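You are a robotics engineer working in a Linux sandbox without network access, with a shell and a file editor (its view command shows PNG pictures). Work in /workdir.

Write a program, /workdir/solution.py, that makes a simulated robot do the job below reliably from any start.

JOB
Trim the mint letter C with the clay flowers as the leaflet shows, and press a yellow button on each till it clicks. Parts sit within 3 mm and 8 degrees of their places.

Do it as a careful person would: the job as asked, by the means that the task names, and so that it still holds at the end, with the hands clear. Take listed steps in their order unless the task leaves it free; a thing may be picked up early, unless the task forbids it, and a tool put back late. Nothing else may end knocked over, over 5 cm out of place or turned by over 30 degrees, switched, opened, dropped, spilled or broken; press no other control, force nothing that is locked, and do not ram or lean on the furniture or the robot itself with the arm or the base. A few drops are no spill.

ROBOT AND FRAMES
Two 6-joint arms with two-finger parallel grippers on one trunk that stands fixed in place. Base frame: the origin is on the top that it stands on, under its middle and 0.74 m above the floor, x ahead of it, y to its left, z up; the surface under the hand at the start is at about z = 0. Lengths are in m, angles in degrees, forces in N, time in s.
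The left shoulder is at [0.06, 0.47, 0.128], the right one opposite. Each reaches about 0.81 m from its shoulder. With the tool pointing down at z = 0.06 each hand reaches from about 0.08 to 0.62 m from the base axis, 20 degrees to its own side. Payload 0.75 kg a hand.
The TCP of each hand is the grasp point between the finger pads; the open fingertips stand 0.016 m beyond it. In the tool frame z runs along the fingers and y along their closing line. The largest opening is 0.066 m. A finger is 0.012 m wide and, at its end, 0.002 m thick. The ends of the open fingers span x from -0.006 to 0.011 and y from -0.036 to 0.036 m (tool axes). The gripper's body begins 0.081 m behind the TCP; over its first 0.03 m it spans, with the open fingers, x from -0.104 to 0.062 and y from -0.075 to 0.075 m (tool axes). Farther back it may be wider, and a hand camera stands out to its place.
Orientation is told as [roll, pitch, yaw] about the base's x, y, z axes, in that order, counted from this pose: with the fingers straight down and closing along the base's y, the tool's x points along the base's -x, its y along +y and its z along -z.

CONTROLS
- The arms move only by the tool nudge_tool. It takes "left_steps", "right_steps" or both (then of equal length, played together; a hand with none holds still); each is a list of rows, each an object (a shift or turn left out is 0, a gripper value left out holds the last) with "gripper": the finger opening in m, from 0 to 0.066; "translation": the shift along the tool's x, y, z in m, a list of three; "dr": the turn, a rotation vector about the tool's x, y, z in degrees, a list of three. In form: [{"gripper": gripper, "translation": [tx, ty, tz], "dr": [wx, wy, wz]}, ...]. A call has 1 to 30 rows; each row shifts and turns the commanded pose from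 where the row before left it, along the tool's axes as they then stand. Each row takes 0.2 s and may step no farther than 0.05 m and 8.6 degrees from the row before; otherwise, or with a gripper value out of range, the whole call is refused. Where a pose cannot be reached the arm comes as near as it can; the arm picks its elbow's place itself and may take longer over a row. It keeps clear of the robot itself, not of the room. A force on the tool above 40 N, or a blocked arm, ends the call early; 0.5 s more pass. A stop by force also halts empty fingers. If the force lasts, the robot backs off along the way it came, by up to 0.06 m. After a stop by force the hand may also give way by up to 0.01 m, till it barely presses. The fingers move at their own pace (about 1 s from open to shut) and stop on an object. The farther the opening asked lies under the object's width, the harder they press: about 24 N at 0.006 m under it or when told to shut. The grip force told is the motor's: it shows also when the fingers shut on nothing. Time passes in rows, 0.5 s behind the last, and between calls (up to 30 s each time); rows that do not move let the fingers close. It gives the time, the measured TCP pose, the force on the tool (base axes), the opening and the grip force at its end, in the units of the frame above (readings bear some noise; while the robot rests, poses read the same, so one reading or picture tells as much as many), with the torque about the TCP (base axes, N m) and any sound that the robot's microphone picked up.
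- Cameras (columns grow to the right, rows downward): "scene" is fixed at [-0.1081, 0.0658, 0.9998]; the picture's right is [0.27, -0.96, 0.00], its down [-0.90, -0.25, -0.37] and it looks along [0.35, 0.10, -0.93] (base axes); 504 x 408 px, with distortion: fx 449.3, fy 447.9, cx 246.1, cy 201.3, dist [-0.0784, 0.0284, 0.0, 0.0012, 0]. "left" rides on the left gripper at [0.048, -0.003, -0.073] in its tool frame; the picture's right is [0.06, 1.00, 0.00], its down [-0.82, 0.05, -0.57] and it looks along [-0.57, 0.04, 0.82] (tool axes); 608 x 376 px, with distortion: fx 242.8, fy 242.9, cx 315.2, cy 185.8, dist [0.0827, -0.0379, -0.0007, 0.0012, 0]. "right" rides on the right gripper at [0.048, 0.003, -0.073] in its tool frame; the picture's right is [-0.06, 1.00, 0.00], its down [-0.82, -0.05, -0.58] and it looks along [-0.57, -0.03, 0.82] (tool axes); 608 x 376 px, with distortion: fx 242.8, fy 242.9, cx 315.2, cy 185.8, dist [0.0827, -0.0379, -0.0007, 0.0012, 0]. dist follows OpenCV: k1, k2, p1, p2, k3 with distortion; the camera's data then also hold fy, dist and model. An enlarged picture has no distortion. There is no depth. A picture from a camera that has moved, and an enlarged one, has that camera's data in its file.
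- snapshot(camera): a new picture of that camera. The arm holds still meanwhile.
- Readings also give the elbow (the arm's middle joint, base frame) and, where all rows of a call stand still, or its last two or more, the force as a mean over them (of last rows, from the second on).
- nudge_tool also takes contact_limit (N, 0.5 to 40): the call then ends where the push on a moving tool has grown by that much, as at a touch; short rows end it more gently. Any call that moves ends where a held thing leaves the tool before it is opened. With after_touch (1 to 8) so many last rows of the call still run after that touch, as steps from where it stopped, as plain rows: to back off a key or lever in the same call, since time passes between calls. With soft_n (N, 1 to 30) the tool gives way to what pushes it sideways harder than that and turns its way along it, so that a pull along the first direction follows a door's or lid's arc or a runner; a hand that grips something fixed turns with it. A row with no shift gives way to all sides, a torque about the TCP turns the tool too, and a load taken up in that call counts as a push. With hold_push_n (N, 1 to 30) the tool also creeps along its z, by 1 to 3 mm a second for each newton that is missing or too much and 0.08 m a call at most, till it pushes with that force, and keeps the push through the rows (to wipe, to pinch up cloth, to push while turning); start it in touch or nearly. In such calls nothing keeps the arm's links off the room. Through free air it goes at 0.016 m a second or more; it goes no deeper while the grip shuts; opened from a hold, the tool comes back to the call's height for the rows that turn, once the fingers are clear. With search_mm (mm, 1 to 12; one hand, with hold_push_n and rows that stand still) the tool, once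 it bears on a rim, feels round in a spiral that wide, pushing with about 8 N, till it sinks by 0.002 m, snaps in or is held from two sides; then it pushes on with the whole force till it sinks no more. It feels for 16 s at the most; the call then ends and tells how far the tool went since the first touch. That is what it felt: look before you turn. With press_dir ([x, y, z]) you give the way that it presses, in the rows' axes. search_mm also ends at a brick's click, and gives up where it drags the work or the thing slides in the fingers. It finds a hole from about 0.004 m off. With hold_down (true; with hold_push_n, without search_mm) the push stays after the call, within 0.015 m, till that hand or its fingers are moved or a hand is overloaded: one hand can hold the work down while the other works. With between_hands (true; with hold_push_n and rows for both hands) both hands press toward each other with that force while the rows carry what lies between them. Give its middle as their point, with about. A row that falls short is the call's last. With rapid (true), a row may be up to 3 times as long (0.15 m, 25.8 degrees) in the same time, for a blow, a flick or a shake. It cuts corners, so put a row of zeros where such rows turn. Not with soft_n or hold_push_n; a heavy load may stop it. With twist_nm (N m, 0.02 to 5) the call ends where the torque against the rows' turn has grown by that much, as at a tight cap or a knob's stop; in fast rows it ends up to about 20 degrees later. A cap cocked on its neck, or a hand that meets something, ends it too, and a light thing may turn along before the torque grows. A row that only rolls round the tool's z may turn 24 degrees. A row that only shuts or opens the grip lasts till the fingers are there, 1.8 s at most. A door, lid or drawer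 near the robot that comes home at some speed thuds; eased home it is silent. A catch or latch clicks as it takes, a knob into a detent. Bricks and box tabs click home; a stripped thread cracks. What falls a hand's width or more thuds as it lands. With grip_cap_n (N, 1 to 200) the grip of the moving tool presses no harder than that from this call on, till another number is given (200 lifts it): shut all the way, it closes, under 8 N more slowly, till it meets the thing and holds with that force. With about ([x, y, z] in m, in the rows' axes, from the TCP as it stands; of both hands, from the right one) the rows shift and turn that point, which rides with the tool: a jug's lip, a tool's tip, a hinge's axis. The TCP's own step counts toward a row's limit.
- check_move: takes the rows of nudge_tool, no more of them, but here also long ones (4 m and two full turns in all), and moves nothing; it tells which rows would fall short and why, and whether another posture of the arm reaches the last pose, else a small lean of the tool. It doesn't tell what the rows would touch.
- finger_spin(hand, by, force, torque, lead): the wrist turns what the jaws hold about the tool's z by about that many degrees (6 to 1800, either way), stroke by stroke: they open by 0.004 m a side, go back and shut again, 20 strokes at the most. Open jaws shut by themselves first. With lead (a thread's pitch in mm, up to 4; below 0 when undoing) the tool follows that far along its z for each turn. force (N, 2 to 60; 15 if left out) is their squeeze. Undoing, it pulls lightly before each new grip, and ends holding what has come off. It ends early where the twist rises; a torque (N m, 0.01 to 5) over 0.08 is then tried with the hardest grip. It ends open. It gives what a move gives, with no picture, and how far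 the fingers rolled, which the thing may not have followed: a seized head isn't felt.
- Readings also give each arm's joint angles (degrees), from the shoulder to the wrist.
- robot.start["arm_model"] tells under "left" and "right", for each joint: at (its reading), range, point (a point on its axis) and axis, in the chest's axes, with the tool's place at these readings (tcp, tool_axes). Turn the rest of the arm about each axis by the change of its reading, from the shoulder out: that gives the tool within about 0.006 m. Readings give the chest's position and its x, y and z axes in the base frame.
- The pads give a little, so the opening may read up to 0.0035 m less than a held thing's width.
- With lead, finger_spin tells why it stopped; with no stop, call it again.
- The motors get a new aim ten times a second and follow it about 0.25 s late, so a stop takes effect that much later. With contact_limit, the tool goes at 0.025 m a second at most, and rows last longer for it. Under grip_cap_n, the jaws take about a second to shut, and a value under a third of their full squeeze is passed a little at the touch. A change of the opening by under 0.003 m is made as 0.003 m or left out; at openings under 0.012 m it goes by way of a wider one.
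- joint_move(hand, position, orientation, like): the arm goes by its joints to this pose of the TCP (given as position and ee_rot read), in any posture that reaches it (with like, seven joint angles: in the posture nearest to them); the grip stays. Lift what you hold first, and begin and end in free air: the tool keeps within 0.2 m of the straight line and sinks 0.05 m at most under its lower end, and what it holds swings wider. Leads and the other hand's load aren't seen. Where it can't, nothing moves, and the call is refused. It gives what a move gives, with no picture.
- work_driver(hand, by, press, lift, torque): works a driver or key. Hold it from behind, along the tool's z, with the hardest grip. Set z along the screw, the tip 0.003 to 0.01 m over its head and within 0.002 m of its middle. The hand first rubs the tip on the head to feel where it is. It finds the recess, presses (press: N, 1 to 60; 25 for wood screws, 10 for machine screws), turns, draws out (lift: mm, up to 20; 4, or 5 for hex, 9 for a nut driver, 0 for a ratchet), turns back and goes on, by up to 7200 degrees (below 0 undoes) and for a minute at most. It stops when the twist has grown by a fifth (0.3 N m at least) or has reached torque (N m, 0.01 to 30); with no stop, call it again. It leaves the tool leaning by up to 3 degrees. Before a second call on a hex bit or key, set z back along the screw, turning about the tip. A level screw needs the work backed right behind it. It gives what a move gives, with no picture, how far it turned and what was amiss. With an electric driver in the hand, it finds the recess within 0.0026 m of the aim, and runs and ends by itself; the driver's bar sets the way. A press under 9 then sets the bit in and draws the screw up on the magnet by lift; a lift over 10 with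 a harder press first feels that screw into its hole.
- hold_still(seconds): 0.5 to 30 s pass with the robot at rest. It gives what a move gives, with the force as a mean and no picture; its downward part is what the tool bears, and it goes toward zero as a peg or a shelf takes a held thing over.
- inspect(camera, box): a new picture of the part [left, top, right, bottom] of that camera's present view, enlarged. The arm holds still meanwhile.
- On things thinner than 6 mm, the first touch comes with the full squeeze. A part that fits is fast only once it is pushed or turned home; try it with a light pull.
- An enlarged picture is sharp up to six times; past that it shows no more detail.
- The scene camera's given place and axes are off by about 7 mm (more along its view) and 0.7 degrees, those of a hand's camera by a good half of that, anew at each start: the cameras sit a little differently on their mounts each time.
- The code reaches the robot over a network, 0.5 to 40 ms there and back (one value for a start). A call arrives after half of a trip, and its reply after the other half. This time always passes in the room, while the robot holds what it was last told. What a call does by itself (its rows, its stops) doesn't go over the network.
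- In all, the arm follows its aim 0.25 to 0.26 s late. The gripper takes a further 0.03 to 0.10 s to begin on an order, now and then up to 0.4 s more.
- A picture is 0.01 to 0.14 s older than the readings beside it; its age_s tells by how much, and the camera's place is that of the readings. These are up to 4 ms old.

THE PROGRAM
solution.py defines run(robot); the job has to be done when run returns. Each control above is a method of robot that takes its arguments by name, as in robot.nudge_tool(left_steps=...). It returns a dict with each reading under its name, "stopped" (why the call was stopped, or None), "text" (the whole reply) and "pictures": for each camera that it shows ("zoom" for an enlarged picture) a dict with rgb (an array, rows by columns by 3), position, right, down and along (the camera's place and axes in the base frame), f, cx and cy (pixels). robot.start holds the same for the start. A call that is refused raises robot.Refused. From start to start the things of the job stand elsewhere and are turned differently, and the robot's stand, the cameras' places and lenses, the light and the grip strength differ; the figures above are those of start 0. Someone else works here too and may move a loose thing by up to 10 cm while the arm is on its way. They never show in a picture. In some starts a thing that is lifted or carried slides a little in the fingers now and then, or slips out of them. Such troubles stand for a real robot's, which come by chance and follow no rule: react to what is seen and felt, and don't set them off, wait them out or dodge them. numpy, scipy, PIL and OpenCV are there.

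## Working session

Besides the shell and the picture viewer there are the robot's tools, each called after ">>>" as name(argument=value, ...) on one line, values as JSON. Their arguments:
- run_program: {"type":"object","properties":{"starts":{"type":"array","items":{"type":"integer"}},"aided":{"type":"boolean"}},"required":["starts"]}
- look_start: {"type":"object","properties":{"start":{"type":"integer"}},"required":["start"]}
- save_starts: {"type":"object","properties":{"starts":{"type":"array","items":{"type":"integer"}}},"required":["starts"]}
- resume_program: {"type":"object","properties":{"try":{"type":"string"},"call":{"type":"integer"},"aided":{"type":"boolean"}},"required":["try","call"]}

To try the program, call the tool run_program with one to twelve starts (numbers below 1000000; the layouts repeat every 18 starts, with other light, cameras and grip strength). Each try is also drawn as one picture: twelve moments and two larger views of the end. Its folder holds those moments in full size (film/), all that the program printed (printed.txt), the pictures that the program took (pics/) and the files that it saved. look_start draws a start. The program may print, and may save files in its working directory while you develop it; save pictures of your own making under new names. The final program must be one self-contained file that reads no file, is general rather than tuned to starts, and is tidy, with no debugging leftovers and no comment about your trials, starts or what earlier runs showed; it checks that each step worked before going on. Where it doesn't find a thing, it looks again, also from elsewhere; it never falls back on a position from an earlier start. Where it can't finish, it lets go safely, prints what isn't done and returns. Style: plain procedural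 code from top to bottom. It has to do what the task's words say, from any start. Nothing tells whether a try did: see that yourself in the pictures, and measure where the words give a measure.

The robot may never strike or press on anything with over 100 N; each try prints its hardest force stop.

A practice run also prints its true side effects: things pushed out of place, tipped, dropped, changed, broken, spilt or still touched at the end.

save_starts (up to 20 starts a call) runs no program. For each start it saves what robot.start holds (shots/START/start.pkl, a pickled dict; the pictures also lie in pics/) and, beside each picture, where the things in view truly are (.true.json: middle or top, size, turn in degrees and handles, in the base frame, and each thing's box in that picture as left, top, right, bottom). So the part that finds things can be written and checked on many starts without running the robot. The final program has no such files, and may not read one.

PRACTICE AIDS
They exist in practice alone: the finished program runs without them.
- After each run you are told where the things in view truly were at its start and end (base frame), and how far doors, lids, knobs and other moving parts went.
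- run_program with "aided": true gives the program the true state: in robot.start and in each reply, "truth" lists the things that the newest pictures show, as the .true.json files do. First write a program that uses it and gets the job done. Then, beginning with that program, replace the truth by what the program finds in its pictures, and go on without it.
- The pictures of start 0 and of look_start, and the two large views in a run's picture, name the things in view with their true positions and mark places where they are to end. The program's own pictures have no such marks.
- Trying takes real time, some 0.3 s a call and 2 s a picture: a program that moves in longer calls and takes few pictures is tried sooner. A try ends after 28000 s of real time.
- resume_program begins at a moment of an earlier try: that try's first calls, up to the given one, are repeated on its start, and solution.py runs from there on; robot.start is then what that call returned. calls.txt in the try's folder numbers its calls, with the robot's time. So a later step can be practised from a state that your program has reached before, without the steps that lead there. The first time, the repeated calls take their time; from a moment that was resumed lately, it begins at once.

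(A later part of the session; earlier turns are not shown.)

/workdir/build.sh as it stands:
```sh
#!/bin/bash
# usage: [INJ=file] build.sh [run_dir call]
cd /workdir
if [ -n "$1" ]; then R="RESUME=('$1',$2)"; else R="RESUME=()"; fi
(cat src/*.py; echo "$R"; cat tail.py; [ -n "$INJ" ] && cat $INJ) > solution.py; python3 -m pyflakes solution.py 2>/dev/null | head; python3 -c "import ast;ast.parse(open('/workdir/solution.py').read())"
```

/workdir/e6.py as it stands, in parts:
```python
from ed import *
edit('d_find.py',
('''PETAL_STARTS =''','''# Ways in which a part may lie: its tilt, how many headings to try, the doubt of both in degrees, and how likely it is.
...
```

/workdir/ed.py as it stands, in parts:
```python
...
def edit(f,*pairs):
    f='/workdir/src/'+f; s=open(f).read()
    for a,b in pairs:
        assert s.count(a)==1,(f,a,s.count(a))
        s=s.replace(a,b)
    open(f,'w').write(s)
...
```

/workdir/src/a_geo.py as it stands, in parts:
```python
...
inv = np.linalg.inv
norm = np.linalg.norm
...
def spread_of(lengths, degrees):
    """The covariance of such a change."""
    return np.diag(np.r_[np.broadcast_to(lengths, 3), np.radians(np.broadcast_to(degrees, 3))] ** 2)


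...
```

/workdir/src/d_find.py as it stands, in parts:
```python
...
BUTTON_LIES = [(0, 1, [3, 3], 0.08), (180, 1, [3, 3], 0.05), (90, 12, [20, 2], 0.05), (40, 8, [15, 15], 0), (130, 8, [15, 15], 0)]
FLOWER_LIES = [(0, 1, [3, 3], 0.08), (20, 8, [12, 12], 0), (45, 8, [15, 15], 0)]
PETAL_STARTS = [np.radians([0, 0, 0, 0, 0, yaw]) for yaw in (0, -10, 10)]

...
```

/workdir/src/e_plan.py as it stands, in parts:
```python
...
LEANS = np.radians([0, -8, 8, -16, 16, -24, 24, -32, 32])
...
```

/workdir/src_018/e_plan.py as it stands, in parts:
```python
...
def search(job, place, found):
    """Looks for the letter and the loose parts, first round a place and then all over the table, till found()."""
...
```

```bash
cd /workdir && cat src/e_plan.py
```

```text
# ---- Planning ----

LEANS = np.radians([0, -8, 8, -16, 16, -24, 24, -32, 32])
SHARES = np.linspace(0, 1, 13)


def hand_points(opening):
    """Points all over the fingers, the camera, its line of sight and the gripper's body."""
    fingers = [[x, side * (opening / 2 + y), -up] for up in (0, 0.01, 0.02, 0.03, 0.045, 0.06, 0.08)
               for x in (-0.005 - 0.37 * up, 0, 0.005 + 0.18 * up) for y in (0, 0.001 + 0.5 * up) for side in (1, -1)]
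    camera = [[x, y, z] for x, z in ((0.061, -0.075), (0.076, -0.094)) for y in (-0.022, 0, 0.022)]
    body = [[x, y, z] for x in np.linspace(-0.108, 0.06, 7) for y in np.linspace(-0.075, 0.075, 7)
            for z in (-0.095, -0.13, -0.19)]
    sight = [[0.5 * up, 0, -up] for up in (0.015, 0.03, 0.045)]
    return np.array(fingers + camera + sight + body)


def beside_post(points, centre, radius, top):
    return np.maximum(norm(points[:, :2] - centre, axis=1) - radius, points[:, 2] - top)


def tall_gap(job, points):
    """How far points keep from the leaflet, the robot's mast and its shoulders."""
    pole = np.outer(np.maximum(points[:, 2] - 0.09, 0), [-0.34, 0])
    gaps = [beside_post(points, [-0.004, 0], 0.05, 0.05), beside_post(points, [0, 0], 0.032, 0.105),
            beside_post(points, pole, 0.018, 1)]
    gaps += [beside_post(points, arm["shoulder"][:2], 0.065, 0.2) for arm in job["arms"].values()]
    if job["leaflet"] is not None:
        x, y, z = apply(inv(job["leaflet"]), points).T
        front = z * np.sin(LEAFLET_LEAN) - x * np.cos(LEAFLET_LEAN)
        gaps.append(np.max([front, np.abs(y) - LEAFLET_WIDTH / 2, x - LEAFLET_DEPTH, z - LEAFLET_HEIGHT], 0))
    return np.min(gaps)


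def low_gap(job, points, place):
    """How far points keep from the letter and from the loose parts other than the one at this place."""
    local = apply(inv(letter_of(job["state"])), points[points[:, 2] < 0.1])
    gaps = [beside_post(local, peg[:2], 0.009, 0.024).min() for peg in PEGS]
    gaps += [beside_post(local, PEGS[peg, :2], WIDTH[kind] / 2, FLOWER_HEIGHT).min() for peg, kind, _ in job["placed"]]
    if place[2] < LETTER_HEIGHT - 0.003:
        gaps.append(np.maximum(beside_letter(local), local[:, 2] - 0.005).min())
    gaps += [beside_post(points, part["place"][:2], WIDTH[part["kind"]] / 2, part["place"][2] + 0.012).min()
             for part in job["loose"] if 0.02 < norm(part["place"] - place) < 0.12]
    return min(gaps)


def wrist_of(arm, hand):
    """Where the wrist lies from the shoulder."""
    return hand[:3, 3] - 0.214 * hand[:3, 2] - arm["shoulder"]


def reach_left(arm, hand):
    """How far a hand pose keeps from stretching the arm straight and from bending the wrist to its stop."""
    wrist = wrist_of(arm, hand)
    slope = np.arcsin(wrist[2] / norm(wrist)) - np.arccos(min(1, norm(wrist) / 0.606))
    forearm = np.r_[np.cos(slope) * wrist[:2] / norm(wrist[:2]), np.sin(slope)]
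    return min(0.58 - norm(wrist), 0.3 * (np.radians(118) - np.arccos(forearm @ hand[:3, 2])))


def strain(arm, hand):
    """How awkward a hand pose is for the arm; over 100 if it is out of reach."""
    wrist = wrist_of(arm, hand)
    bearing, _, _, twist = np.abs(posture_of(arm, hand)[:4])
    return (max(0, (norm(wrist) - 0.47) / 0.04) ** 2 + max(0, (0.18 - norm(wrist[:2])) / 0.03) ** 2 + 0.05 * twist
            + 100 * (reach_left(arm, hand) < 0 or twist > 2.8 or bearing > 2.1))


def grip_of(kind, lean):
    """The hand's pose in a part's frame. On a flower each finger comes between two petals."""
    height = (0.0022 if kind == "button" else 0.0014) + 0.0045 * abs(np.sin(lean))
    return frame(turn(UP * np.pi / 12) @ turn([0, lean, 0]) @ POINTING_DOWN, UP * height)


def hand_cost(job, arm, kind, place, hand, on_peg):
    """How ill a hand pose suits a part at this place. At a peg the camera should have the letter before it."""
    cost = strain(arm, hand)
    if cost > 100:
        return cost + 1000
    points = apply(hand, hand_points(WIDTH[kind] + 0.012))
    cost += np.exp(min(5, (0.022 - tall_gap(job, points)) / 0.006))
    if on_peg:
        inward = job["state"][16:18] - place[:2]
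        return cost + 1.5 * (1 - hand[:2, 0] @ inward / norm(inward) / norm(hand[:2, 0]))
    return cost + np.exp(min(5, (0.01 - low_gap(job, points, place)) / 0.004))


def best_turn(job, arm, kind, place, grip, on_peg):
    """Of the poses that look the same for a part at this place, the best for this grip: its cost, and the pose."""
    count = 24 if kind == "button" else 12
    poses = [place @ upright([0, 0, 0], 2 * np.pi * k / count) for k in range(count)]
    return min(((hand_cost(job, arm, kind, place[:3, 3], pose @ grip, on_peg), pose) for pose in poses),
               key=lambda option: option[0])


def lean_cost(job, arm, lean):
    """Leans like those that have failed in this step cost more."""
    return sum(1.5 * np.exp(-((lean - tried) / 0.15) ** 2) for hand, tried in job["tried"] if hand == arm["hand"])


def best_carry(job, arm, kind, source, target, on_peg):
    """The cost of carrying a part from one place to another, and the best lean for it that has not yet failed."""
    options = []
    for lean in LEANS:
        grip = grip_of(kind, lean)
        cost = ((lean - 0.06) / 0.33) ** 2 + lean_cost(job, arm, lean) + best_turn(job, arm, kind, source, grip, False)[0]
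        if cost < min([100] + [option[0] for option in options]):
            options.append((cost + best_turn(job, arm, kind, target, grip, on_peg)[0], lean))
    return min(options, default=(np.inf, 0.0))


def free_spot(job):
    """A clear place on the table that both arms reach well."""
    spots = np.array([[x, y, 0] for x in np.arange(0.1, 0.36, 0.01) for y in np.arange(-0.12, 0.121, 0.01)])
    others = np.array([part["place"] for part in job["loose"]] + [[0, 0, 0]])
    room = np.minimum(norm(spots[:, None] - others, axis=2).min(1) - 0.025,
                      beside_letter(apply(inv(letter_of(job["state"])), spots)))
    room = np.minimum(room, [tall_gap(job, spot[None] + 0.1 * UP) - 0.07 for spot in spots])
    far = np.max([norm((spots - arm["shoulder"])[:, :2], axis=1) for arm in job["arms"].values()], 0)
    return upright(spots[np.argmin(np.exp((0.06 - room) / 0.01) + (np.maximum(far - 0.5, 0) / 0.04) ** 2)])


def plan_carry(job, part, seat):
    """The arm and lean that take a part to its seat, or else to a spot from which the other arm can."""
    source, kind, options = upright(part["place"]), part["kind"], []
    for arm in job["arms"].values():
        cost, lean = best_carry(job, arm, kind, source, seat, True)
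        options.append((cost, arm, lean, None))
    if min(option[0] for option in options) > 6:
        spot = free_spot(job)
        onward = min(best_carry(job, arm, kind, spot, seat, True)[0] for arm in job["arms"].values())
        for arm in job["arms"].values():
            cost, lean = best_carry(job, arm, kind, source, spot, False)
            options.append((cost + onward + 2, arm, lean, spot))
    cost, arm, lean, spot = min(options, key=lambda option: option[0])
    if cost > 150:
        raise RuntimeError(f"no arm reaches the {part['colour']} part and its peg")
    return arm, lean, spot


def plan_righting(job, part):
    """The arm, lean and grip that take a part which lies askew across a level diameter, from as near its top as can be."""
    kind, lie, options = part["kind"], part["lie"], []
    count = 36 if kind == "button" else 12
    for k in range(count):
        closing = lie[:3, :3] @ arc(1, 0, [2 * np.pi * k / count + np.pi / 12])[0]
        if abs(closing[2]) < 0.25:
            ahead = np.cross(closing, UP)
            level = frame(squared_up([ahead, closing, np.cross(ahead, closing)]), apply(lie, UP * MIDDLE[kind]))
            for lean in LEANS:
                hand = level @ upright(-UP * MIDDLE[kind], -np.pi / 12) @ grip_of(kind, lean)
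                slant = np.arccos(-hand[:3, 2] @ lie[:3, 2])
                cost = (closing[2] / 0.15) ** 2 + 2 * lean ** 2 + 20 * max(0, slant - LEANS.max())
                options += [(cost + lean_cost(job, arm, lean) + hand_cost(job, arm, kind, part["place"], hand, False),
                             arm, lean, inv(lie) @ hand) for arm in job["arms"].values()]
    cost, *plan = min(options, key=lambda option: option[0])
    if cost > 140:
        raise RuntimeError(f"the fallen {part['colour']} part is out of the fingers' reach")
    return plan


def travel(job, arm, goal, grip=None):
    """Takes the hand over the low things and round the tall ones to a pose. The other arm is parked first."""
    for other in job["arms"].values():
        if other is not arm and job["working"] is other:
            park(job, other)
    job["working"] = arm
    start, end = posture_of(arm, hand_of(arm)), posture_of(arm, goal)
    lifted, over = start.copy(), end.copy()
    lifted[2], over[2] = max(start[2], TRAVEL_HEIGHT), max(end[2], TRAVEL_HEIGHT)
    drawn_in = [np.r_[posture[0], min(posture[1], 0.26), posture[2:]] for posture in (lifted, over)]
    level = [np.r_[posture[:3], other[3:]] for posture, other in ((lifted, over), (over, lifted))]
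    body = hand_points(max(arm["opening"], grip or 0))

    def margins(route):
        poses = [pose_of(arm, a + share * (b - a)) for a, b in zip(route, route[1:]) for share in SHARES]
        return np.array([tall_gap(job, np.vstack([apply(pose, body) for pose in poses])),
                         min(reach_left(arm, pose) for pose in poses)])

    routes = [[lifted, *between, over] for between in ([], level[:1], level[1:], drawn_in[:1], drawn_in[1:], drawn_in)]
    enough = np.min([[0.03, 0], margins([lifted, lifted]), margins([over, over])], 0) - 0.003
    route = max(routes, key=lambda route: min(0, *(margins(route) - enough)))
    if start[2] < TRAVEL_HEIGHT - 0.01:
        go(arm, pose_of(arm, lifted))
    for posture in route[1:]:
        go(arm, pose_of(arm, posture), grip)
    if end[2] < over[2]:
        go(arm, goal)


def park(job, arm):
    job["working"] = None
    travel(job, arm, pose_of(arm, [0, 0.22, 0.2, 0, 0, 0]))
    job["working"] = None


# ---- Looking round ----

# Bearing (inward) and distance from the shoulder of the points from which an arm looks over the table.
LOOKOUTS = [(0.95, 0.35), (0.4, 0.34), (1.3, 0.33), (0.75, 0.48)]


def sweep(job, arm, bearing, distance, height=0.22):
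    """Turns the camera all round above a point, and halts for each picture."""
    twists = np.radians([-150, -90, -30, 30, 90, 150])
    for twist in twists if posture_of(arm, hand_of(arm))[3] < 0 else twists[::-1]:
        goal = pose_of(arm, [bearing, distance, height, twist, 0, 0])
        if tall_gap(job, apply(goal, hand_points(OPEN))) > 0.02:
            travel(job, arm, goal, OPEN)
            yield


def study_letter(job, arm):
    """Looks at the letter from two sides, as near as the arm gets with ease."""
    bearing, distance = posture_of(arm, letter_of(job["state"]) @ frame(POINTING_DOWN))[:2]
    seen = False
    for twist, back in ((-0.5, 0.04), (0.5, 0.1)):
        goal = pose_of(arm, [bearing, min(distance - back, 0.5), 0.15, twist, 0, 0])
        if tall_gap(job, apply(goal, hand_points(OPEN))) > 0.02:
            travel(job, arm, goal, OPEN)
            view = look(arm)
            seen |= (job["letter seen"] and track_letter(job, view)) or find_letter(job, view)
    return seen


def survey(job):
    """Calibrates the cameras and arms and finds the letter, the leaflet and the loose parts."""
    arms = sorted(job["arms"].values(), key=lambda arm: abs(hand_of(arm)[1, 3]))
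    job["working"], views = arms[1], []
    for bearing, distance in LOOKOUTS:
        for arm in arms:
            own = [look(arm) for _ in sweep(job, arm, -bearing * np.sign(arm["shoulder"][1]), distance)]
            if not arm["calibrated"]:
                calibrate_mount(arm, own)
            views += [without_fingers(view) for view in own]
        for view in sorted(views, key=lambda view: -view["clear"][shows(view, "mint")].sum(dtype=int)):
            if not job["letter seen"]:
                find_letter(job, view)
        find_leaflet(job, views)
        if job["letter seen"] and job["leaflet"] is not None and all(arm["calibrated"] for arm in arms):
            break
    else:
        raise RuntimeError("the letter, the leaflet or the fingertips could not be made out")
    for arm in arms[::-1]:
        study_letter(job, arm)
    for view in views:
        track_letter(job, view)
    find_leaflet(job, views)
    for view in views:
        note_parts(job, spot_parts(job, view))


def nearest_arm(job, place):
    return min(job["arms"].values(), key=lambda arm: norm((arm["shoulder"] - place)[:2]))


def lookouts(job, place):
    """Halts a hand at one viewpoint after another, first round a place and then all over the table."""
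    arm = job["working"] or nearest_arm(job, place)
    bearing, distance = posture_of(arm, frame(POINTING_DOWN, place))[:2]
    points = [(arm, bearing, np.clip(distance, 0.22, 0.48), 0.16)]
    if not arm["held"]:
        points += [(each, -bearing * np.sign(each["shoulder"][1]), distance, 0.22)
                   for bearing, distance in LOOKOUTS for each in job["arms"].values()]
    for arm, *point in points:
        for _ in sweep(job, arm, *point):
            yield arm


def search_letter(job, arm):
    return study_letter(job, arm) or any(find_letter(job, look(each)) for each in lookouts(job, letter_of(job["state"])[:3, 3]))


def search_part(job, kind, colour, views=None):
    """Looks for one more part of a kind than is known, from where one was last. Returns whether it is found."""
    known = len(parts_like(job["loose"], kind, colour))
    for arm in islice(lookouts(job, job["last place"]), views):
        look_round(job, arm, hand_of(arm)[:3, 3], 0.2, kind, colour)
        if len(parts_like(job["loose"], kind, colour)) > known:
            return True
    return False
```

```bash
cd /workdir && cat src/f_act.py src/g_run.py
```

```text
# ---- Handling the parts ----

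# How far a held part may have shifted and turned in the fingers, in its own frame, from the likeliest change on.
JUST_GRIPPED = [([0.002, 0.002, 0.0003], [1, 1, 5]), (0.004, 10)]
CARRIED = [(0.00015, [0.5, 0.5, 2]), ([0.0006, 0.0006, 0.003], 3), (0.004, 10)]


def name_of(kind, colour):
    return f"{colour} button" if kind == "button" else f"{kind} {colour} flower"


def like(pose, model, kind):
    """Of the poses that look the same for a part, the one turned most nearly like the model."""
    yaw = yaw_of(inv(pose) @ model)
    return pose @ upright([0, 0, 0], yaw if kind == "button" else yaw - wrap(yaw, np.pi / 6))


def measure_part(job, arm, part, pose):
    """The pose of a part that rests about at this pose."""
    kind, view = part["kind"], close_look(arm, pose[:3, 3])
    if part["askew"]:
        found = observe(job, view, kind, part["colour"], lambda state: pose, spread_of(0.01, 4), 0.005)
    else:
        flat = upright([*pose[:2, 3], part["place"][2]], yaw_of(pose))
        found = observe(job, view, kind, part["colour"], lambda state: flat, spread_of([0.05, 0.05, 0.001], [1.5, 1.5, 20]),
                        0.004, PETAL_STARTS[:1 if kind == "button" else 3])
    if found is None:
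        raise RuntimeError(f"the {name_of(kind, part['colour'])} was lost from sight")
    return like(found if part["askew"] else upright(found[:3, 3], yaw_of(found)), pose, kind)


def hover_over(job, arm, part, lean):
    """Brings the hand over where a part was seen. Returns the part as it is seen from there, if it is still there."""
    kind, colour, place, grip = part["kind"], part["colour"], part["place"], grip_of(part["kind"], lean)
    pose = best_turn(job, arm, kind, upright(place), grip, False)[1]
    travel(job, arm, pose @ grip @ frame(None, -UP * TRAVEL_HEIGHT / np.cos(lean)), OPEN)
    seen = look_round(job, arm, place, 0.05, kind, colour) or parts_like(look_closely(job, arm, place, kind, colour), kind, colour)
    return min((other for other in seen if norm((other["place"] - place)[:2]) < 0.03), default=None,
               key=lambda other: norm(other["place"] - place))


def pick_up(job, arm, part, grip):
    """Grips a loose part and lifts it. Later tries aim a little higher, in case a fingertip drags on the table."""
    kind, colour, pose = part["kind"], part["colour"], part["lie"]
    if not part["askew"]:
        pose = best_turn(job, arm, kind, measure_part(job, arm, part, pose), grip, False)[1]
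    travel(job, arm, raised(pose @ grip, 0.02), WIDTH[kind] + 0.012)
    pose = measure_part(job, arm, part, pose)
    go(arm, raised(pose @ grip, 0.005), pace=0.01)
    for attempt in range(9):
        pose = measure_part(job, arm, part, pose)
        error = pose_error(raised(pose @ grip, 0.0005 * np.clip(attempt - 1, 0, 3)), hand_of(arm))
        dbg('pick', pose[:3, 3] * 1e3, error[:3] * 1e3, np.degrees(error[3:]))
        if norm(error[:3] / [0.0013, 0.0013, 0.0008]) < 1 + 0.15 * attempt:
            break
        steer(arm, error[:3], free=attempt < 2)
    else:
        raise RuntimeError(f"the fingers could not be brought round the {name_of(kind, colour)}")
    set_grip(arm, WIDTH[kind] - 0.008)
    dbg('grip', arm['opening'], arm['gripping'])
    if not arm["gripping"]:
        raise RuntimeError(f"the fingers missed the {name_of(kind, colour)}")
    arm["held"] = {"kind": kind, "colour": colour, "pose": inv(hand_of(arm) @ arm["mount"]) @ pose, "mishaps": 0}
    arm["clicked"] = False
    measure_held(arm, JUST_GRIPPED)
    go(arm, raised(hand_of(arm), 0.02), pace=0.01)


def measure_held(arm, changes=CARRIED):
    """The held part's pose before the camera, found by the least of these changes that explains the picture.

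    The pose on record is replaced only by a large change, so that the fits' small errors don't add up.
    """
    part = arm["held"]
    view = look(arm, apply(part["pose"], 0.005 * UP), 0.03 + 0.8 * WIDTH[part["kind"]])
    for lengths, degrees in changes:
        spread = spread_of(lengths, degrees)
        found = fit(view, SHAPES[part["kind"]], part["colour"], part["pose"], spread, 0.002 + np.max(lengths))
        surprise = found["shift"] @ inv(spread) @ found["shift"]
        dbg('held', round(found['share'], 2), found['count'], found['shift'][:3] * 1e3, np.degrees(found['shift'][3:]), round(surprise), arm['opening'])
        if found["share"] > 0.65 and surprise < 30:
            if np.max(lengths) > 0.001:
                part["pose"] = found["pose"]
            return found["pose"]
    raise RuntimeError(f"the {name_of(part['kind'], part['colour'])} doesn't lie right in the fingers")


def hand_for(arm, pose):
    """The hand's pose that brings the held part to a pose."""
    return pose @ inv(arm["mount"] @ arm["held"]["pose"])


def let_go(arm):
    """Takes the push off the held part, opens the fingers and lifts them clear."""
    follow(arm, [arm["joints"]])
    kind, arm["held"] = arm["held"]["kind"], None
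    set_grip(arm, WIDTH[kind] + 0.01)
    go(arm, raised(hand_of(arm), 0.035), pace=0.015)


def set_down(job, arm, spot):
    """Lays the held part on the table, as nearly upright as the hand can hold it there."""
    kind, colour, grip = arm["held"]["kind"], arm["held"]["colour"], hand_for(arm, np.eye(4))
    lean = np.arctan2(grip[2, 0], -grip[2, 2])
    tilt = np.clip(lean, LEANS.min(), LEANS.max()) - lean
    height = MIDDLE[kind] * abs(np.cos(tilt)) + WIDTH[kind] / 2 * abs(np.sin(tilt))
    grip = frame(turn(tilt * grip[:3, 1]), UP * height) @ raised(grip, -MIDDLE[kind])
    spot = best_turn(job, arm, kind, spot, grip, False)[1]
    dbg('down', spot[:2, 3] * 1e3, np.degrees(lean), np.degrees(tilt))
    travel(job, arm, raised(spot @ grip, 0.015))
    go(arm, raised(spot @ grip, -0.0005), pace=0.005)
    let_go(arm)
    job["loose"].append({"kind": kind, "colour": colour, "place": spot[:3, 3], "doubt": 0.0})


def offset_from_seat(job, arm, peg):
    """The seat's pose, and how far the held part is from it, as seen now."""
    held, view = measure_held(arm), look(arm)
    if not track_letter(job, view):
        job["letter seen"] = False
        raise RuntimeError("the letter is not where it was seen")
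    pose = camera_of(view) @ held
    seat = like(seat_of(letter_of(job["state"]), arm["held"]["kind"], peg), pose, arm["held"]["kind"])
    dbg('offset', pose_error(pose, seat)[:3] * 1e3, np.degrees(pose_error(pose, seat)[3:]))
    return seat, pose_error(pose, seat)


def line_up(job, arm, peg, tip, aside):
    """Brings the held part to where the shoulder's swing takes it onto the peg's tip, or aside of it. Returns the gap."""
    for attempt in range(16):
        seat, offset = offset_from_seat(job, arm, peg)
        gap, swing = offset[2] - tip, swing_of(arm)
        miss = offset[:3] - swing * (gap + 0.001) - UP * (tip - 0.001) - aside
        dbg('miss', attempt, miss[:2] * 1e3, round(gap * 1e3, 1))
        if norm(miss) > 0.008 or norm(offset[3:]) > 0.05 or gap > 0.013:
            go(arm, hand_for(arm, raised(seat, tip + 0.007)), pace=0.01)
        elif norm(miss) > 0.0006 + 0.00005 * attempt:
            steer(arm, swing * (0.0045 - gap) - miss, slack=0.0025)
        else:
            return gap
    raise RuntimeError("the part could not be lined up with its peg")


def lower_onto(job, arm, peg):
    """Slides the held part down its peg. Where it lands on the tip, it is tried again a little nearer or farther."""
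    kind, grip = arm["held"]["kind"], hand_for(arm, np.eye(4))
    cost, seat = best_turn(job, arm, kind, seat_of(letter_of(job["state"]), kind, peg), grip, True)
    if cost > 100 or tilt_of(grip @ frame(POINTING_DOWN)) > LEANS.max() + 0.15:
        raise RuntimeError("the peg can't be reached with this grip")
    travel(job, arm, hand_for(arm, raised(seat, TRAVEL_HEIGHT - seat[2, 3])))
    tip = LETTER_HEIGHT + PEG_HEIGHT - seat[2, 3]
    along = np.cross(hand_of(arm)[:3, 1], UP)
    for aside in (0, 0.0015, -0.0015):
        gap = line_up(job, arm, peg, tip, aside * along)
        for _ in range(2):
            steer(arm, -swing_of(arm) * max(gap + 0.005, 0.0045), free=False)
            loosen_letter(job, 0.0005, 0.3)
            offset = offset_from_seat(job, arm, peg)[1]
            gap = offset[2] - tip
            if norm(offset[:2]) > 0.004:
                break
            if gap < -0.003:
                return offset
        steer(arm, UP * (0.005 - gap), free=False)
    raise RuntimeError("the part did not go onto its peg")


def thread_flower(job, arm, peg):
    offset = lower_onto(job, arm, peg)
    for attempt in range(5):
        steer(arm, np.r_[-0.5 * offset[:2], max(0.0005 - offset[2], -0.006)], free=False)
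        loosen_letter(job, 0.0005, 0.3)
        offset = offset_from_seat(job, arm, peg)[1]
        if offset[2] < 0.002 + 0.0008 * attempt and norm(offset[:2]) < 0.004:
            let_go(arm)
            return
    raise RuntimeError("the flower did not go down its peg")


def press_button(job, arm, peg):
    try:
        steer(arm, -UP * lower_onto(job, arm, peg)[2], free=False)
        for force in (8, 12, 17, 23):
            if not arm["clicked"]:
                push_down(arm, force)
                dbg('press', force, arm['clicked'], ROBOT.last[arm['hand'] + '_force'])
    finally:
        loosen_letter(job, 0.001, 0.5)
        if arm["clicked"]:
            job["placed"].add(BUTTONS[peg])
            let_go(arm)
    if not arm["clicked"]:
        raise RuntimeError("the button did not click")


def sits_right(job, arm, step):
    """Whether the hand's camera shows a part in its place on the letter."""
    peg, kind, colour = step
    loosen_letter(job, 0.0005, 0.3)
    if not track_letter(job, look(arm)):
        return False
    seat = seat_of(letter_of(job["state"]), kind, peg)
    view = without_placed(job, close_look(arm, seat[:3, 3]), job["placed"] & set(BUTTONS) - {step})
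    found = fit(view, SHAPES[kind], colour, inv(camera_of(view)) @ seat, spread_of(0.002, [2, 2, 15]), 0.003, PETAL_STARTS)
    shift = found["shift"]
    dbg('sits', step, round(found['share'], 2), found['count'], shift[:3] * 1e3, np.degrees(shift[3:]))
    turned = 0 if kind == "button" else wrap(shift[5], np.pi / 6)
    return found["share"] > 0.6 and norm(shift[:3]) < 0.0025 and norm([*shift[3:5], turned]) < np.radians(6)


# ---- The job ----

MOST_MISHAPS = 25


def order_of(part):
    """Of flowers the surest sighting comes first. Buttons go from left to right, like their pegs, after any on the letter."""
    return -part["place"][1] - 30 * part["place"][2] if part["kind"] == "button" else part["doubt"]


def forget(job, part):
    job["loose"] = [other for other in job["loose"] if not parts_like([other], part["kind"], part["colour"])
                    or (part["kind"] == "button" and norm((other["place"] - part["place"])[:2]) > 0.012)]
    job["last place"] = part["place"]


def fetch(job, step):
    """Picks up a part for a step. One that lies askew, or that no arm can take all the way, is laid on a free spot."""
    peg, kind, colour = step
    if not parts_like(job["loose"], kind, colour) and not search_part(job, kind, colour):
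        raise RuntimeError(f"no {name_of(kind, colour)} was found")
    part = min(parts_like(job["loose"], kind, colour), key=order_of)
    forget(job, part)
    arm, lean, spot = plan_carry(job, part, seat_of(letter_of(job["state"]), kind, peg))
    dbg('PLAN', step, np.round(part['place'] * 1e3), arm['hand'], np.degrees(lean), None if spot is None else spot[:2, 3])
    job["tried"].append((arm["hand"], lean))
    part, grip = hover_over(job, arm, part, lean), grip_of(kind, lean)
    if part is None:
        return
    forget(job, part)
    if part["askew"]:
        job["tried"].pop()
        arm, lean, grip = plan_righting(job, part)
        dbg('RIGHT', round(np.degrees(tilt_of(part['lie']))), np.round(part['place'] * 1e3), arm['hand'], round(np.degrees(lean)))
        job["tried"].append((arm["hand"], lean))
        spot = free_spot(job)
    pick_up(job, arm, part, grip)
    if spot is not None:
        set_down(job, arm, spot)
        job["tried"].pop()


def check_step(job, step):
    """Whether a part sits right, looked at from up to three sides."""
    seat = seat_of(letter_of(job["state"]), *step[1::-1])
    arm = nearest_arm(job, seat[:3, 3])
    for lean in np.radians([0, 16, -16]):
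        grip = grip_of("button", lean)
        cost, pose = best_turn(job, arm, "button", raised(seat, 0.05), grip, True)
        if cost < 100:
            travel(job, arm, pose @ grip, OPEN)
            if sits_right(job, arm, step):
                return True
    return False


def put_on(job, arm, step):
    """Puts the held part on its peg."""
    peg, kind, colour = step
    if kind == "button":
        press_button(job, arm, peg)
        sits_right(job, arm, step)
        return
    thread_flower(job, arm, peg)
    job["placed"].add(step)
    if not (sits_right(job, arm, step) or check_step(job, step)):
        job["placed"].remove(step)
        raise RuntimeError(f"the {name_of(kind, colour)} doesn't sit right")


def recover(job):
    """Gets the working hand clear after a mishap, and looks for the letter or a dropped part if need be."""
    arm = job["working"]
    part = arm["held"]
    set_grip(arm, WIDTH[part["kind"]] - 0.008 if part else arm["opening"] + 0.01)
    if not arm["gripping"]:
        arm["held"] = None
    job["last place"] = hand_of(arm)[:3, 3]
    go(arm, raised(hand_of(arm), max(0.01, TRAVEL_HEIGHT + 0.01 - hand_of(arm)[2, 3])), pace=0.01)
    job["doubt"][:16, :16] += np.diag(np.tile(0.15 * FAULT_DOUBT, 2) ** 2)
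    loosen_letter(job, 0.002, 1)
    if not job["letter seen"]:
        search_letter(job, arm)
    if arm["held"]:
        part["mishaps"] += 1
        if part["mishaps"] > 1:
            set_down(job, arm, free_spot(job))
    elif part:
        search_part(job, part["kind"], part["colour"], views=6)


def do_steps(job):
    """Works through the steps in their order. The bare flowers are checked before the buttons, and after a mishap."""
    letter = letter_of(job["state"])
    steps = DESIGN + sorted(BUTTONS, key=lambda step: -apply(letter, PEGS[step[0]])[1])
    job["last place"] = letter[:3, 3]
    mishaps, upset, checked = 0, False, False
    for _ in range(10 * len(steps)):
        step = next((step for step in steps if step not in job["placed"]), None)
        if step is None or mishaps > MOST_MISHAPS:
            return
        try:
            if upset:
                recover(job)
                upset = checked = False
            elif job["working"] and job["working"]["held"]:
                put_on(job, job["working"], step)
                job["tried"] = []
            elif step in BUTTONS and not checked:
                job["placed"] -= {flower for flower in DESIGN
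                                  if BUTTONS[flower[0]] not in job["placed"] and not check_step(job, flower)}
                checked = job["placed"] >= set(DESIGN)
            else:
                fetch(job, step)
        except (RuntimeError, job["robot"].Refused) as mishap:
            print("Mishap:", mishap)
            dbg("MISHAP", mishap)
            mishaps, upset = mishaps + 1, job["working"] is not None


def withdraw(job):
    """Lays down what is still held and takes the hand clear."""
    arm = job["working"]
    if arm and arm["held"]:
        set_down(job, arm, free_spot(job))
    if arm:
        park(job, arm)


def run(robot):
    job = new_job(robot)
    for stages in ((survey, do_steps), (withdraw,), (withdraw,)):
        try:
            for stage in stages:
                stage(job)
        except (RuntimeError, robot.Refused) as mishap:
            print("Stopped:", mishap)
    for peg, kind, colour in DESIGN + BUTTONS:
        if (peg, kind, colour) not in job["placed"]:
            print(f"Not done: the {name_of(kind, colour)} on peg {peg + 1} from the letter's upper end.")
```

```bash
cd /workdir && cat src/z_log.py tail.py inj_slip.py ed.py summ.py lg.sh; ls runs
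```

```text
import pickle as _pickle, time as _time, traceback as _tb, glob as _glob, os as _os
def load_log(d):
    log=_pickle.load(open(d+'/log.pkl','rb')); files=sorted(_glob.glob(d+'/pics/*.png'),key=lambda f:(int(_os.path.basename(f).split('_')[0]),f)); k=0
    need=[(c,r['pictures'][c]) for n,kw,r in log for c in sorted(r.get('pictures') or {}) if 'file' not in r['pictures'][c]]
    for (c,p),f in zip(need,files[len(files)-len(need):]):
        assert f.endswith(c+'.png'),(f,c); p['file']=_os.path.abspath(f)
    return log
def with_rgb(r):
    for p in (r.get('pictures') or {}).values():
        if 'rgb' not in p: p['rgb']=cv2.imread(p['file'])[:,:,::-1].copy()
    return r
class Done(BaseException): pass
class Rec:
    """Logs all calls; with (dir, upto) the first calls are answered from that run's log."""
    def __init__(s,robot,d=None,upto=0):
        s._r=robot; s.old=load_log('/workdir/runs/'+d) if d else None; s.upto=min(upto,len(s.old)-1) if d else 0
        s.start=with_rgb(s.old[0][2]) if d else robot.start
        s.Refused=robot.Refused if robot is not None else KeyError
        s.log=[('start',{},s.start)]; s.n=0; s.last=s.start; s.truth=s.start.get('truth'); s.notes=[]
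    def __getattr__(s,name):
        def call(**kw):
            if s.n<s.upto:
                if s.old[s.n+1][0]!=name: raise Done(s.n+1,name,s.old[s.n+1][0])
                r=with_rgb(s.old[s.n+1][2])
            elif s._r is None: raise Done(s.n+1,name)
            else: r=getattr(s._r,name)(**kw)
            s.n+=1
            s.log.append((name,kw,r))
            if 'left_position' in r: s.last=r
            if r.get('truth') is not None: s.truth=r['truth']
            return r
        return call
    def save(s):
        if s._r is None: return
        out=[(n,kw,{k:(v if k!='pictures' else {c:{a:b for a,b in p.items() if a!='rgb'} for c,p in v.items()}) for k,v in r.items()}) for n,kw,r in s.log]
        _pickle.dump(out,open('log.pkl','wb')); _pickle.dump(s.notes,open('notes.pkl','wb'))
np.set_printoptions(suppress=True,linewidth=200,precision=2)
ROBOT=None
_LINES=[]
def dbg(*a):
    _LINES.append(' '.join(str(x) for x in [getattr(ROBOT,'n','')]+[round(float(x),4) if isinstance(x,(float,np.floating)) else x for x in a]))
    if getattr(ROBOT,'_r',None) is None and not globals().get('QUIET'): print(_LINES[-1])
def save_dbg():
    open('dbg.txt','w').write('\n'.join(_LINES)+'\n')

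_run=run
def run(robot):
    global ROBOT
    ROBOT=robot=robot if isinstance(robot,Rec) else Rec(robot,*RESUME)
    try: _run(robot)
    except Exception: print(_tb.format_exc()[-700:])
    robot.save(); save_dbg()

# dev harness: opens the fingers in mid-carry now and then, to practise the recovery
_send=send; _RNG=None; _DROPPED={}
def send(arm,aims,grip=None):
    global _RNG
    if _RNG is None: _RNG=np.random.default_rng(int(abs(ROBOT.start['left_joint angles'][0]*1000+ROBOT.start['right_position'][0]*1e5)))
    h=arm['held']
    if h and not h.get('gone') and len(aims)>7 and min(a[2,3] for a in aims)>0.06 and _RNG.random()<(0.4 if h['kind']=='button' else 0.3):
        k=int(len(aims)*_RNG.uniform(0.35,0.85)); _send(arm,aims[:max(k-3,1)])
        arm['held']=None; _send(arm,aims[max(k-3,1):k],WIDTH[h['kind']]+0.012); arm['held']=h; h['gone']=True
        r=ROBOT.hold_still(seconds=1.5); take_readings(arm,r)
        dbg('INJECT',h['kind'],np.round(hand_of(arm)[:3,3]*1e3),[(np.round(np.array(t['centre'])*1e3).astype(int).tolist(),t['tilt']) for t in ROBOT.snapshot(camera='scene').get('truth') or [] if t['tilt']>5 and 'flower' in t['name']])
        raise RuntimeError('injected drop')
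    _send(arm,aims,grip)
import re
def edit(f,*pairs):
    f='/workdir/src/'+f; s=open(f).read()
    for a,b in pairs:
        assert s.count(a)==1,(f,a,s.count(a))
        s=s.replace(a,b)
    open(f,'w').write(s)
def put(f,name,new):
    f='/workdir/src/'+f; s=open(f).read()
    m=re.search(r'^def '+name+r'\(.*?(?=^def |\Z|^# ----)',s,re.S|re.M); assert m,name
    tail='\n\n' if m.end()<len(s) and new else ''
    s=s[:m.start()]+(new.strip('\n')+'\n' if new else '')+tail+s[m.end():]
    open(f,'w').write(s.rstrip('\n')+'\n')
import sys,re
for d in sys.argv[1:]:
    print('==',d); line=''
    for l in open(f'/workdir/runs/{d}/dbg.txt'):
        w=l.split()
        if len(w)<2: continue
        if w[1]=='PLAN':
            if line: print(line)
            m=re.match(r"(\d+) PLAN \((\d), '(\w+)', '(\w+)'\) \[(.*?)\] (\w+) (\S+) (.*)",l); xyz=[int(float(x)) for x in m[5].split()]
            line=f"{m[1]} p{m[2]} {m[3][0]}{m[4][:2]} {xyz[0]},{xyz[1]}{'^' if xyz[2]>10 else ''} {m[6][0]} {int(float(m[7]))}{'' if m[8]=='None' else ' relay'} |"; 
        elif w[1]=='pick': line+='.'
        elif w[1]=='grip': line+='G'
        elif w[1]=='miss': line+='m' if w[2]!='0' else ' M'
        elif w[1]=='press': line+=f' F{w[2]}{"!" if w[3]=="True" else ""}'
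        elif w[1]=='held' and float(w[2])<=0.65: line+='h'
        elif w[1]=='sits':
            m=re.search(r"\) (\S+) (\d+) \[(.*?)\] \[(.*?)\]",l); s=[float(x) for x in m[3].split()]; r=[float(x) for x in m[4].split()]
            bad=float(m[1])<0.75 or sum(x*x for x in s)>1.6**2 or abs(r[0])+abs(r[1])>5 or ('button' not in l and abs((r[2]+15)%30-15)>4)
            line+=' s' if not bad else f' S({w[0]} {m[1]} {m[3]} | {m[4]})'
        elif w[1]=='RIGHT': line+=' RIGHT('+' '.join(w[2:]).replace('.','')+')'
        elif w[1]=='down': line+=' down'
        elif w[1]=='INJECT': line+=' INJ'+l[l.index('] [')+1:].strip().replace(' ','')
        elif w[1]=='MISHAP' and w[2]=='injected': pass
        elif w[1]=='MISHAP': line+=f' <<{w[0]} '+' '.join(w[2:])[:70]+'>>'
    print(line)
#!/bin/bash
# lg.sh RUN from to [extra grep -v pattern]
awk -v a=$2 -v b=$3 '$1>=a && $1<=b' /workdir/runs/$1/dbg.txt | grep -v "fit .* 0.0 0 0.0" | grep -v -E "${4:-^$}" | sed -E 's/ +/ /g; s/\[ /[/g' | cut -c1-120; echo
002_start6
003_start6
004_start6
005_start6
006_start6
007_start18
007_start19
007_start20
007_start21
007_start22
007_start23
007_start24
007_start25
007_start26
008_start27
008_start28
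008_start29
008_start30
008_start31
008_start32
008_start33
008_start34
008_start35
009_start0
009_start1
009_start2
009_start3
009_start4
009_start5
010_start5
011_start0
011_start3
012_start3
013_start3
014_start0
014_start3
015_start3
016_start3
017_start0
017_start1
017_start3
017_start4
018_start10
018_start11
018_start12
018_start13
018_start14
018_start15
018_start16
018_start5
018_start6
018_start7
018_start8
018_start9
019_start0
019_start17
019_start2
020_start0
020_start17
020_start2
020_start6
021_start0
```

```bash
cd /workdir && cat > x1.py <<'EOF'
from ed import *
edit('e_plan.py',
("SHARES = np.linspace(0, 1, 13)\n", "STEEPEST_LEANS = np.radians([-41, 32])\nSHARES = np.linspace(0, 1, 13)\n"),
("if 0.02 < norm(part[\"place\"] - place) < 0.12]", "if 0.02 < norm(part[\"place\"] - place) < 0.2]"),
("def hand_cost(job", '''def tilt_left(grip):
    """How far a part in this grip still tilts when the hand leans as far as it can over the table."""
    lean = np.arctan2(grip[2, 0], -grip[2, 2])
    return np.clip(lean, *STEEPEST_LEANS) - lean


def hand_cost(job'''),
('''                slant = np.arccos(-hand[:3, 2] @ lie[:3, 2])
                cost = (closing[2] / 0.15) ** 2 + 2 * lean ** 2 + 20 * max(0, slant - LEANS.max())
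''','''                cost = (closing[2] / 0.15) ** 2 + 2 * lean ** 2 + 20 * abs(tilt_left(inv(lie) @ hand))
'''))
edit('f_act.py',
('''    lean = np.arctan2(grip[2, 0], -grip[2, 2])
    tilt = np.clip(lean, LEANS.min(), LEANS.max()) - lean
''','''    tilt = tilt_left(grip)
'''),
("np.degrees(lean), np.degrees(tilt))", "np.degrees(tilt))"),
("spread_of(0.01, 4), 0.005)", "spread_of(0.01, 3), 0.005)"),
("< np.radians(6)", "< np.radians(5)"),
)
EOF
python3 x1.py && INJ=inj_slip.py ./build.sh && grep -n "sits" runs/018_start1*/dbg.txt | awk '{$1="";print}' | python3 -c "
import sys,re,numpy as np
v=[]
for l in sys.stdin:
    m=re.search(r'\) (\S+) (\d+) \[(.*?)\] \[(.*?)\]',l); r=[float(x) for x in m[4].split()]; s=[float(x) for x in m[3].split()]
    t=0 if 'button' in l else (r[2]+15)%30-15
    v.append(('button' in l,np.linalg.norm([r[0],r[1],t]),np.linalg.norm(s),float(m[1])))
v=np.array(v)
for b in (0,1):
    w=v[v[:,0]==b]; print(b,len(w),np.round(np.percentile(w[:,1:],[0,10,50,90,100],axis=0),2))
"
```

```text
0 84 [[0.16 0.08 0.95]
 [0.77 0.41 0.96]
 [1.5  0.78 0.96]
 [2.46 1.17 0.97]
 [2.8  2.31 1.  ]]
1 42 [[0.1  0.22 1.  ]
 [0.28 0.5  1.  ]
 [0.71 0.87 1.  ]
 [1.99 1.36 1.  ]
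 [2.82 1.85 1.  ]]
```

```bash
cd /workdir && python3 - <<'EOF'
from ed import *
edit('d_find.py',("(45, 8, [15, 15], 0)]\nPETAL","(45, 8, [15, 15], 0), (75, 10, [15, 15], 0)]\nPETAL"))
EOF
INJ=inj_slip.py ./build.sh
```

```text
(no output)
```

>>> run_program(starts=[2,9,13,4], aided=true)

```text
start 2: the program ran to its end; ended at 1407 s after 1029 calls; force stops 0; side effects: none; picture: runs/022_start2/film.png
truly, at the start (base frame, m): pegged cee letter middle [0.264, -0.025, 0.024], turned -91.0 degrees; large clay flower middle [0.184, -0.303, 0.005], turned -112.0 degrees; small clay flower middle [0.223, 0.093, 0.005], turned -73.0 degrees; large clay flower middle [0.111, 0.048, 0.005], turned 39.0 degrees; small clay flower middle [0.416, -0.201, 0.005], turned -55.0 degrees; large clay flower middle [0.17, -0.214, 0.005], turned -8.0 degrees; small clay flower middle [0.079, -0.071, 0.005], turned -152.0 degrees; flower button middle [0.122, 0.25, 0.007], turned 162.0 degrees; flower button middle [0.276, 0.208, 0.007], turned 61.0 degrees; flower button middle [0.17, 0.152, 0.007], turned -110.0 degrees; flower button middle [0.108, -0.019, 0.007], turned -50.0 degrees; flower button middle [0.102, -0.274, 0.007], turned 154.0 degrees; flower button middle [0.111, -0.19, 0.007], turned -39.0 degrees; leaflet middle [0.559, 0.024, 0.133], turned -89.0 degrees
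truly, at the end (base frame, m): pegged cee letter middle [0.262, -0.023, 0.024], turned -93.0 degrees; large clay flower middle [0.313, -0.07, 0.036], turned 146.0 degrees; small clay flower middle [0.332, -0.022, 0.036], turned -63.0 degrees; large clay flower middle [0.293, 0.016, 0.036], turned 57.0 degrees; small clay flower middle [0.237, 0.019, 0.036], turned -122.0 degrees; large clay flower middle [0.194, -0.013, 0.036], turned 117.0 degrees; small clay flower middle [0.207, -0.065, 0.036], turned 117.0 degrees; flower button middle [0.237, 0.019, 0.047], turned 0.0 degrees; flower button middle [0.193, -0.014, 0.047], turned 138.0 degrees; flower button middle [0.292, 0.016, 0.047], turned 37.0 degrees; flower button middle [0.332, -0.021, 0.047], turned -104.0 degrees; flower button middle [0.314, -0.071, 0.047], turned 29.0 degrees; flower button middle [0.207, -0.065, 0.047], turned 104.0 degrees
Mishap: injected drop
Mishap: injected drop
Mishap: injected drop
Mishap: injected drop
Mishap: injected drop
Mishap: injected drop
Mishap: the right arm was stopped: stopped in row 9 (right hand): the held thing left the tool; the commanded pose is now the measured one
Mishap: injected drop
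Mishap: injected drop
Mishap: the fingers missed the small white flower
Mishap: injected drop
Mishap: injected drop

start 9: the program ran to its end; ended at 1592 s after 1127 calls; force stops 0; side effects: none; picture: runs/022_start9/film.png
truly, at the start (base frame, m): pegged cee letter middle [0.285, -0.106, 0.024], turned -75.0 degrees; large clay flower middle [0.286, -0.329, 0.005], turned 70.0 degrees; small clay flower middle [0.372, 0.126, 0.005], turned -124.0 degrees; large clay flower middle [0.098, 0.131, 0.005], turned 142.0 degrees; small clay flower middle [0.087, -0.104, 0.005], turned 178.0 degrees; large clay flower middle [0.079, -0.217, 0.005], turned 104.0 degrees; flower button middle [0.21, 0.021, 0.007], turned -90.0 degrees; flower button middle [0.202, 0.156, 0.007], turned -134.0 degrees; flower button middle [0.165, -0.236, 0.007], turned 97.0 degrees; flower button middle [-0.032, -0.214, 0.007], turned 111.0 degrees; flower button middle [0.12, -0.352, 0.007], turned -4.0 degrees; flower button middle [0.381, 0.017, 0.007], turned 50.0 degrees; leaflet middle [0.534, 0.004, 0.133], turned -93.0 degrees
truly, at the end (base frame, m): pegged cee letter middle [0.283, -0.106, 0.024], turned -76.0 degrees; large clay flower middle [0.345, -0.137, 0.036], turned 44.0 degrees; small clay flower middle [0.349, -0.085, 0.036], turned 74.0 degrees; large clay flower middle [0.3, -0.06, 0.036], turned -106.0 degrees; small clay flower middle [0.247, -0.074, 0.036], turned -15.0 degrees; large clay flower middle [0.215, -0.117, 0.036], turned -167.0 degrees; small clay flower middle [0.242, -0.162, 0.036], turned -166.0 degrees; flower button middle [0.246, -0.073, 0.047], turned 57.0 degrees; flower button middle [0.3, -0.06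, 0.047], turned -29.0 degrees; flower button middle [0.242, -0.163, 0.047], turned 29.0 degrees; flower button middle [0.215, -0.118, 0.047], turned -74.0 degrees; flower button middle [0.346, -0.137, 0.047], turned -161.0 degrees; flower button middle [0.349, -0.084, 0.047], turned -8.0 degrees
Mishap: injected drop
Mishap: the fingers could not be brought round the small purple flower
Mishap: injected drop
Mishap: injected drop
Mishap: injected drop
Mishap: injected drop
Mishap: injected drop
Mishap: injected drop
Mishap: injected drop
Mishap: injected drop
Mishap: injected drop
Mishap: injected drop

start 13: the program ran to its end; ended at 6788 s after 4092 calls; force stops 0; side effects: dz flower5 on the floor; picture: runs/022_start13/film.png
truly, at the start (base frame, m): pegged cee letter middle [0.283, -0.072, 0.024], turned -115.0 degrees; large clay flower middle [0.131, -0.273, 0.005], turned -151.0 degrees; small clay flower middle [0.356, 0.32, 0.005], turned -116.0 degrees; large clay flower middle [0.109, 0.163, 0.005], turned 152.0 degrees; small clay flower middle [0.285, -0.28, 0.005], turned 94.0 degrees; large clay flower middle [0.475, 0.001, 0.005], turned -151.0 degrees; small clay flower middle [0.238, 0.15, 0.005], turned 160.0 degrees; flower button middle [0.493, 0.173, 0.007], turned 20.0 degrees; flower button middle [0.574, 0.204, 0.007], turned 43.0 degrees; flower button middle [0.355, 0.119, 0.007], turned 65.0 degrees; flower button middle [0.506, -0.232, 0.007], turned -88.0 degrees; flower button middle [0.614, -0.304, 0.007], turned 106.0 degrees; flower button middle [0.489, -0.14, 0.007], turned -87.0 degrees; leaflet middle [0.642, -0.044, 0.133], turned -91.0 degrees
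truly, at the end (base frame, m): pegged cee letter middle [0.32, -0.365, 0.024], turned -142.0 degrees; large clay flower middle [0.319, -0.435, 0.036], turned 9.0 degrees; small clay flower middle [0.367, -0.416, 0.036], turned -110.0 degrees; large clay flower middle [0.369, -0.362, 0.036], turned -82.0 degrees; small clay flower middle [0.335, -0.319, 0.036], turned 75.0 degrees; large clay flower middle [0.282, -0.307, 0.036], turned 162.0 degrees; small clay flower middle [-0.221, -0.304, -0.735], turned -38.0 degrees; flower button middle [0.493, 0.173, 0.007], turned 20.0 degrees; flower button middle [0.574, 0.204, 0.007], turned 43.0 degrees; flower button middle [0.355, 0.119, 0.007], turned 65.0 degrees; flower button middle [0.506, -0.232, 0.007], turned -88.0 degrees; flower button middle [0.614, -0.304, 0.007], turned 106.0 degrees; flower button middle [0.489, -0.14, 0.007], turned -87.0 degrees
Mishap: injected drop
Mishap: injected drop
Mishap: injected drop
Mishap: the fingers could not be brought round the small pink flower
Mishap: the fingers could not be brought round the small pink flower
Mishap: the letter is not where it was seen
Mishap: injected drop
Mishap: injected drop
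Mishap: no small purple flower was found
Mishap: no small purple flower was found
Mishap: no small purple flower was found
Mishap: no small purple flower was found
Mishap: no small purple flower was found
Mishap: no small purple flower was found
Mishap: no small purple flower was found
Mishap: no small purple flower was found
Mishap: no small purple flower was found
Mishap: no small purple flower was found
Mishap: no small purple flower was found
Mishap: no small purple flower was found
Mishap: no small purple flower was found
Mishap: no small purple flower was found
Mishap: no small purple flower was found
Mishap: no small purple flower was found
Mishap: no small purple flower was found
Mishap: no small purple flower was found
Not done: the small purple flower on peg 6 from the letter's upper end.
Not done: the small white flower on peg 4 from the letter's upper end.
Not done: the yellow button on peg 1 from the letter's upper end.
Not done: the yellow button on peg 2 from the letter's upper end.
Not done: the yellow button on peg 3 from the letter's upper end.
Not done: the yellow button on peg 4 from the letter's upper end.
Not done: the yellow button on peg 5 from the letter's upper end.
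Not done: the yellow button on peg 6 from the letter's upper end.

start 4: the program ran to its end; ended at 1066 s after 841 calls; force stops 0; side effects: none; picture: runs/022_start4/film.png
truly, at the start (base frame, m): pegged cee letter middle [0.316, -0.067, 0.024], turned -160.0 degrees; large clay flower middle [0.338, -0.352, 0.005], turned -86.0 degrees; small clay flower middle [0.376, 0.235, 0.005], turned 52.0 degrees; large clay flower middle [0.245, 0.203, 0.005], turned 122.0 degrees; small clay flower middle [0.309, -0.231, 0.005], turned -87.0 degrees; large clay flower middle [0.214, -0.339, 0.005], turned -111.0 degrees; small clay flower middle [0.175, 0.007, 0.005], turned -50.0 degrees; flower button middle [0.432, 0.247, 0.007], turned -20.0 degrees; flower button middle [0.146, 0.056, 0.007], turned -11.0 degrees; flower button middle [0.353, 0.089, 0.007], turned 41.0 degrees; flower button middle [0.217, 0.087, 0.007], turned 84.0 degrees; flower button middle [0.163, -0.213, 0.007], turned 77.0 degrees; flower button middle [0.29, -0.278, 0.007], turned -117.0 degrees; leaflet middle [0.583, -0.102, 0.133], turned -85.0 degrees
truly, at the end (base frame, m): pegged cee letter middle [0.314, -0.062, 0.024], turned -161.0 degrees; large clay flower middle [0.289, -0.127, 0.036], turned -160.0 degrees; small clay flower middle [0.342, -0.126, 0.036], turned -72.0 degrees; large clay flower middle [0.362, -0.075, 0.036], turned 109.0 degrees; small clay flower middle [0.344, -0.023, 0.036], turned -71.0 degrees; large clay flower middle [0.297, 0.004, 0.036], turned -163.0 degrees; small clay flower middle [0.255, -0.027, 0.036], turned -41.0 degrees; flower button middle [0.297, 0.005, 0.047], turned 50.0 degrees; flower button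 middle [0.362, -0.075, 0.047], turned -106.0 degrees; flower button middle [0.344, -0.023, 0.047], turned 62.0 degrees; flower button middle [0.254, -0.027, 0.047], turned 6.0 degrees; flower button middle [0.342, -0.126, 0.047], turned 11.0 degrees; flower button middle [0.289, -0.128, 0.047], turned 94.0 degrees
Mishap: injected drop
Mishap: injected drop
Mishap: injected drop
Mishap: injected drop
Mishap: injected drop
```

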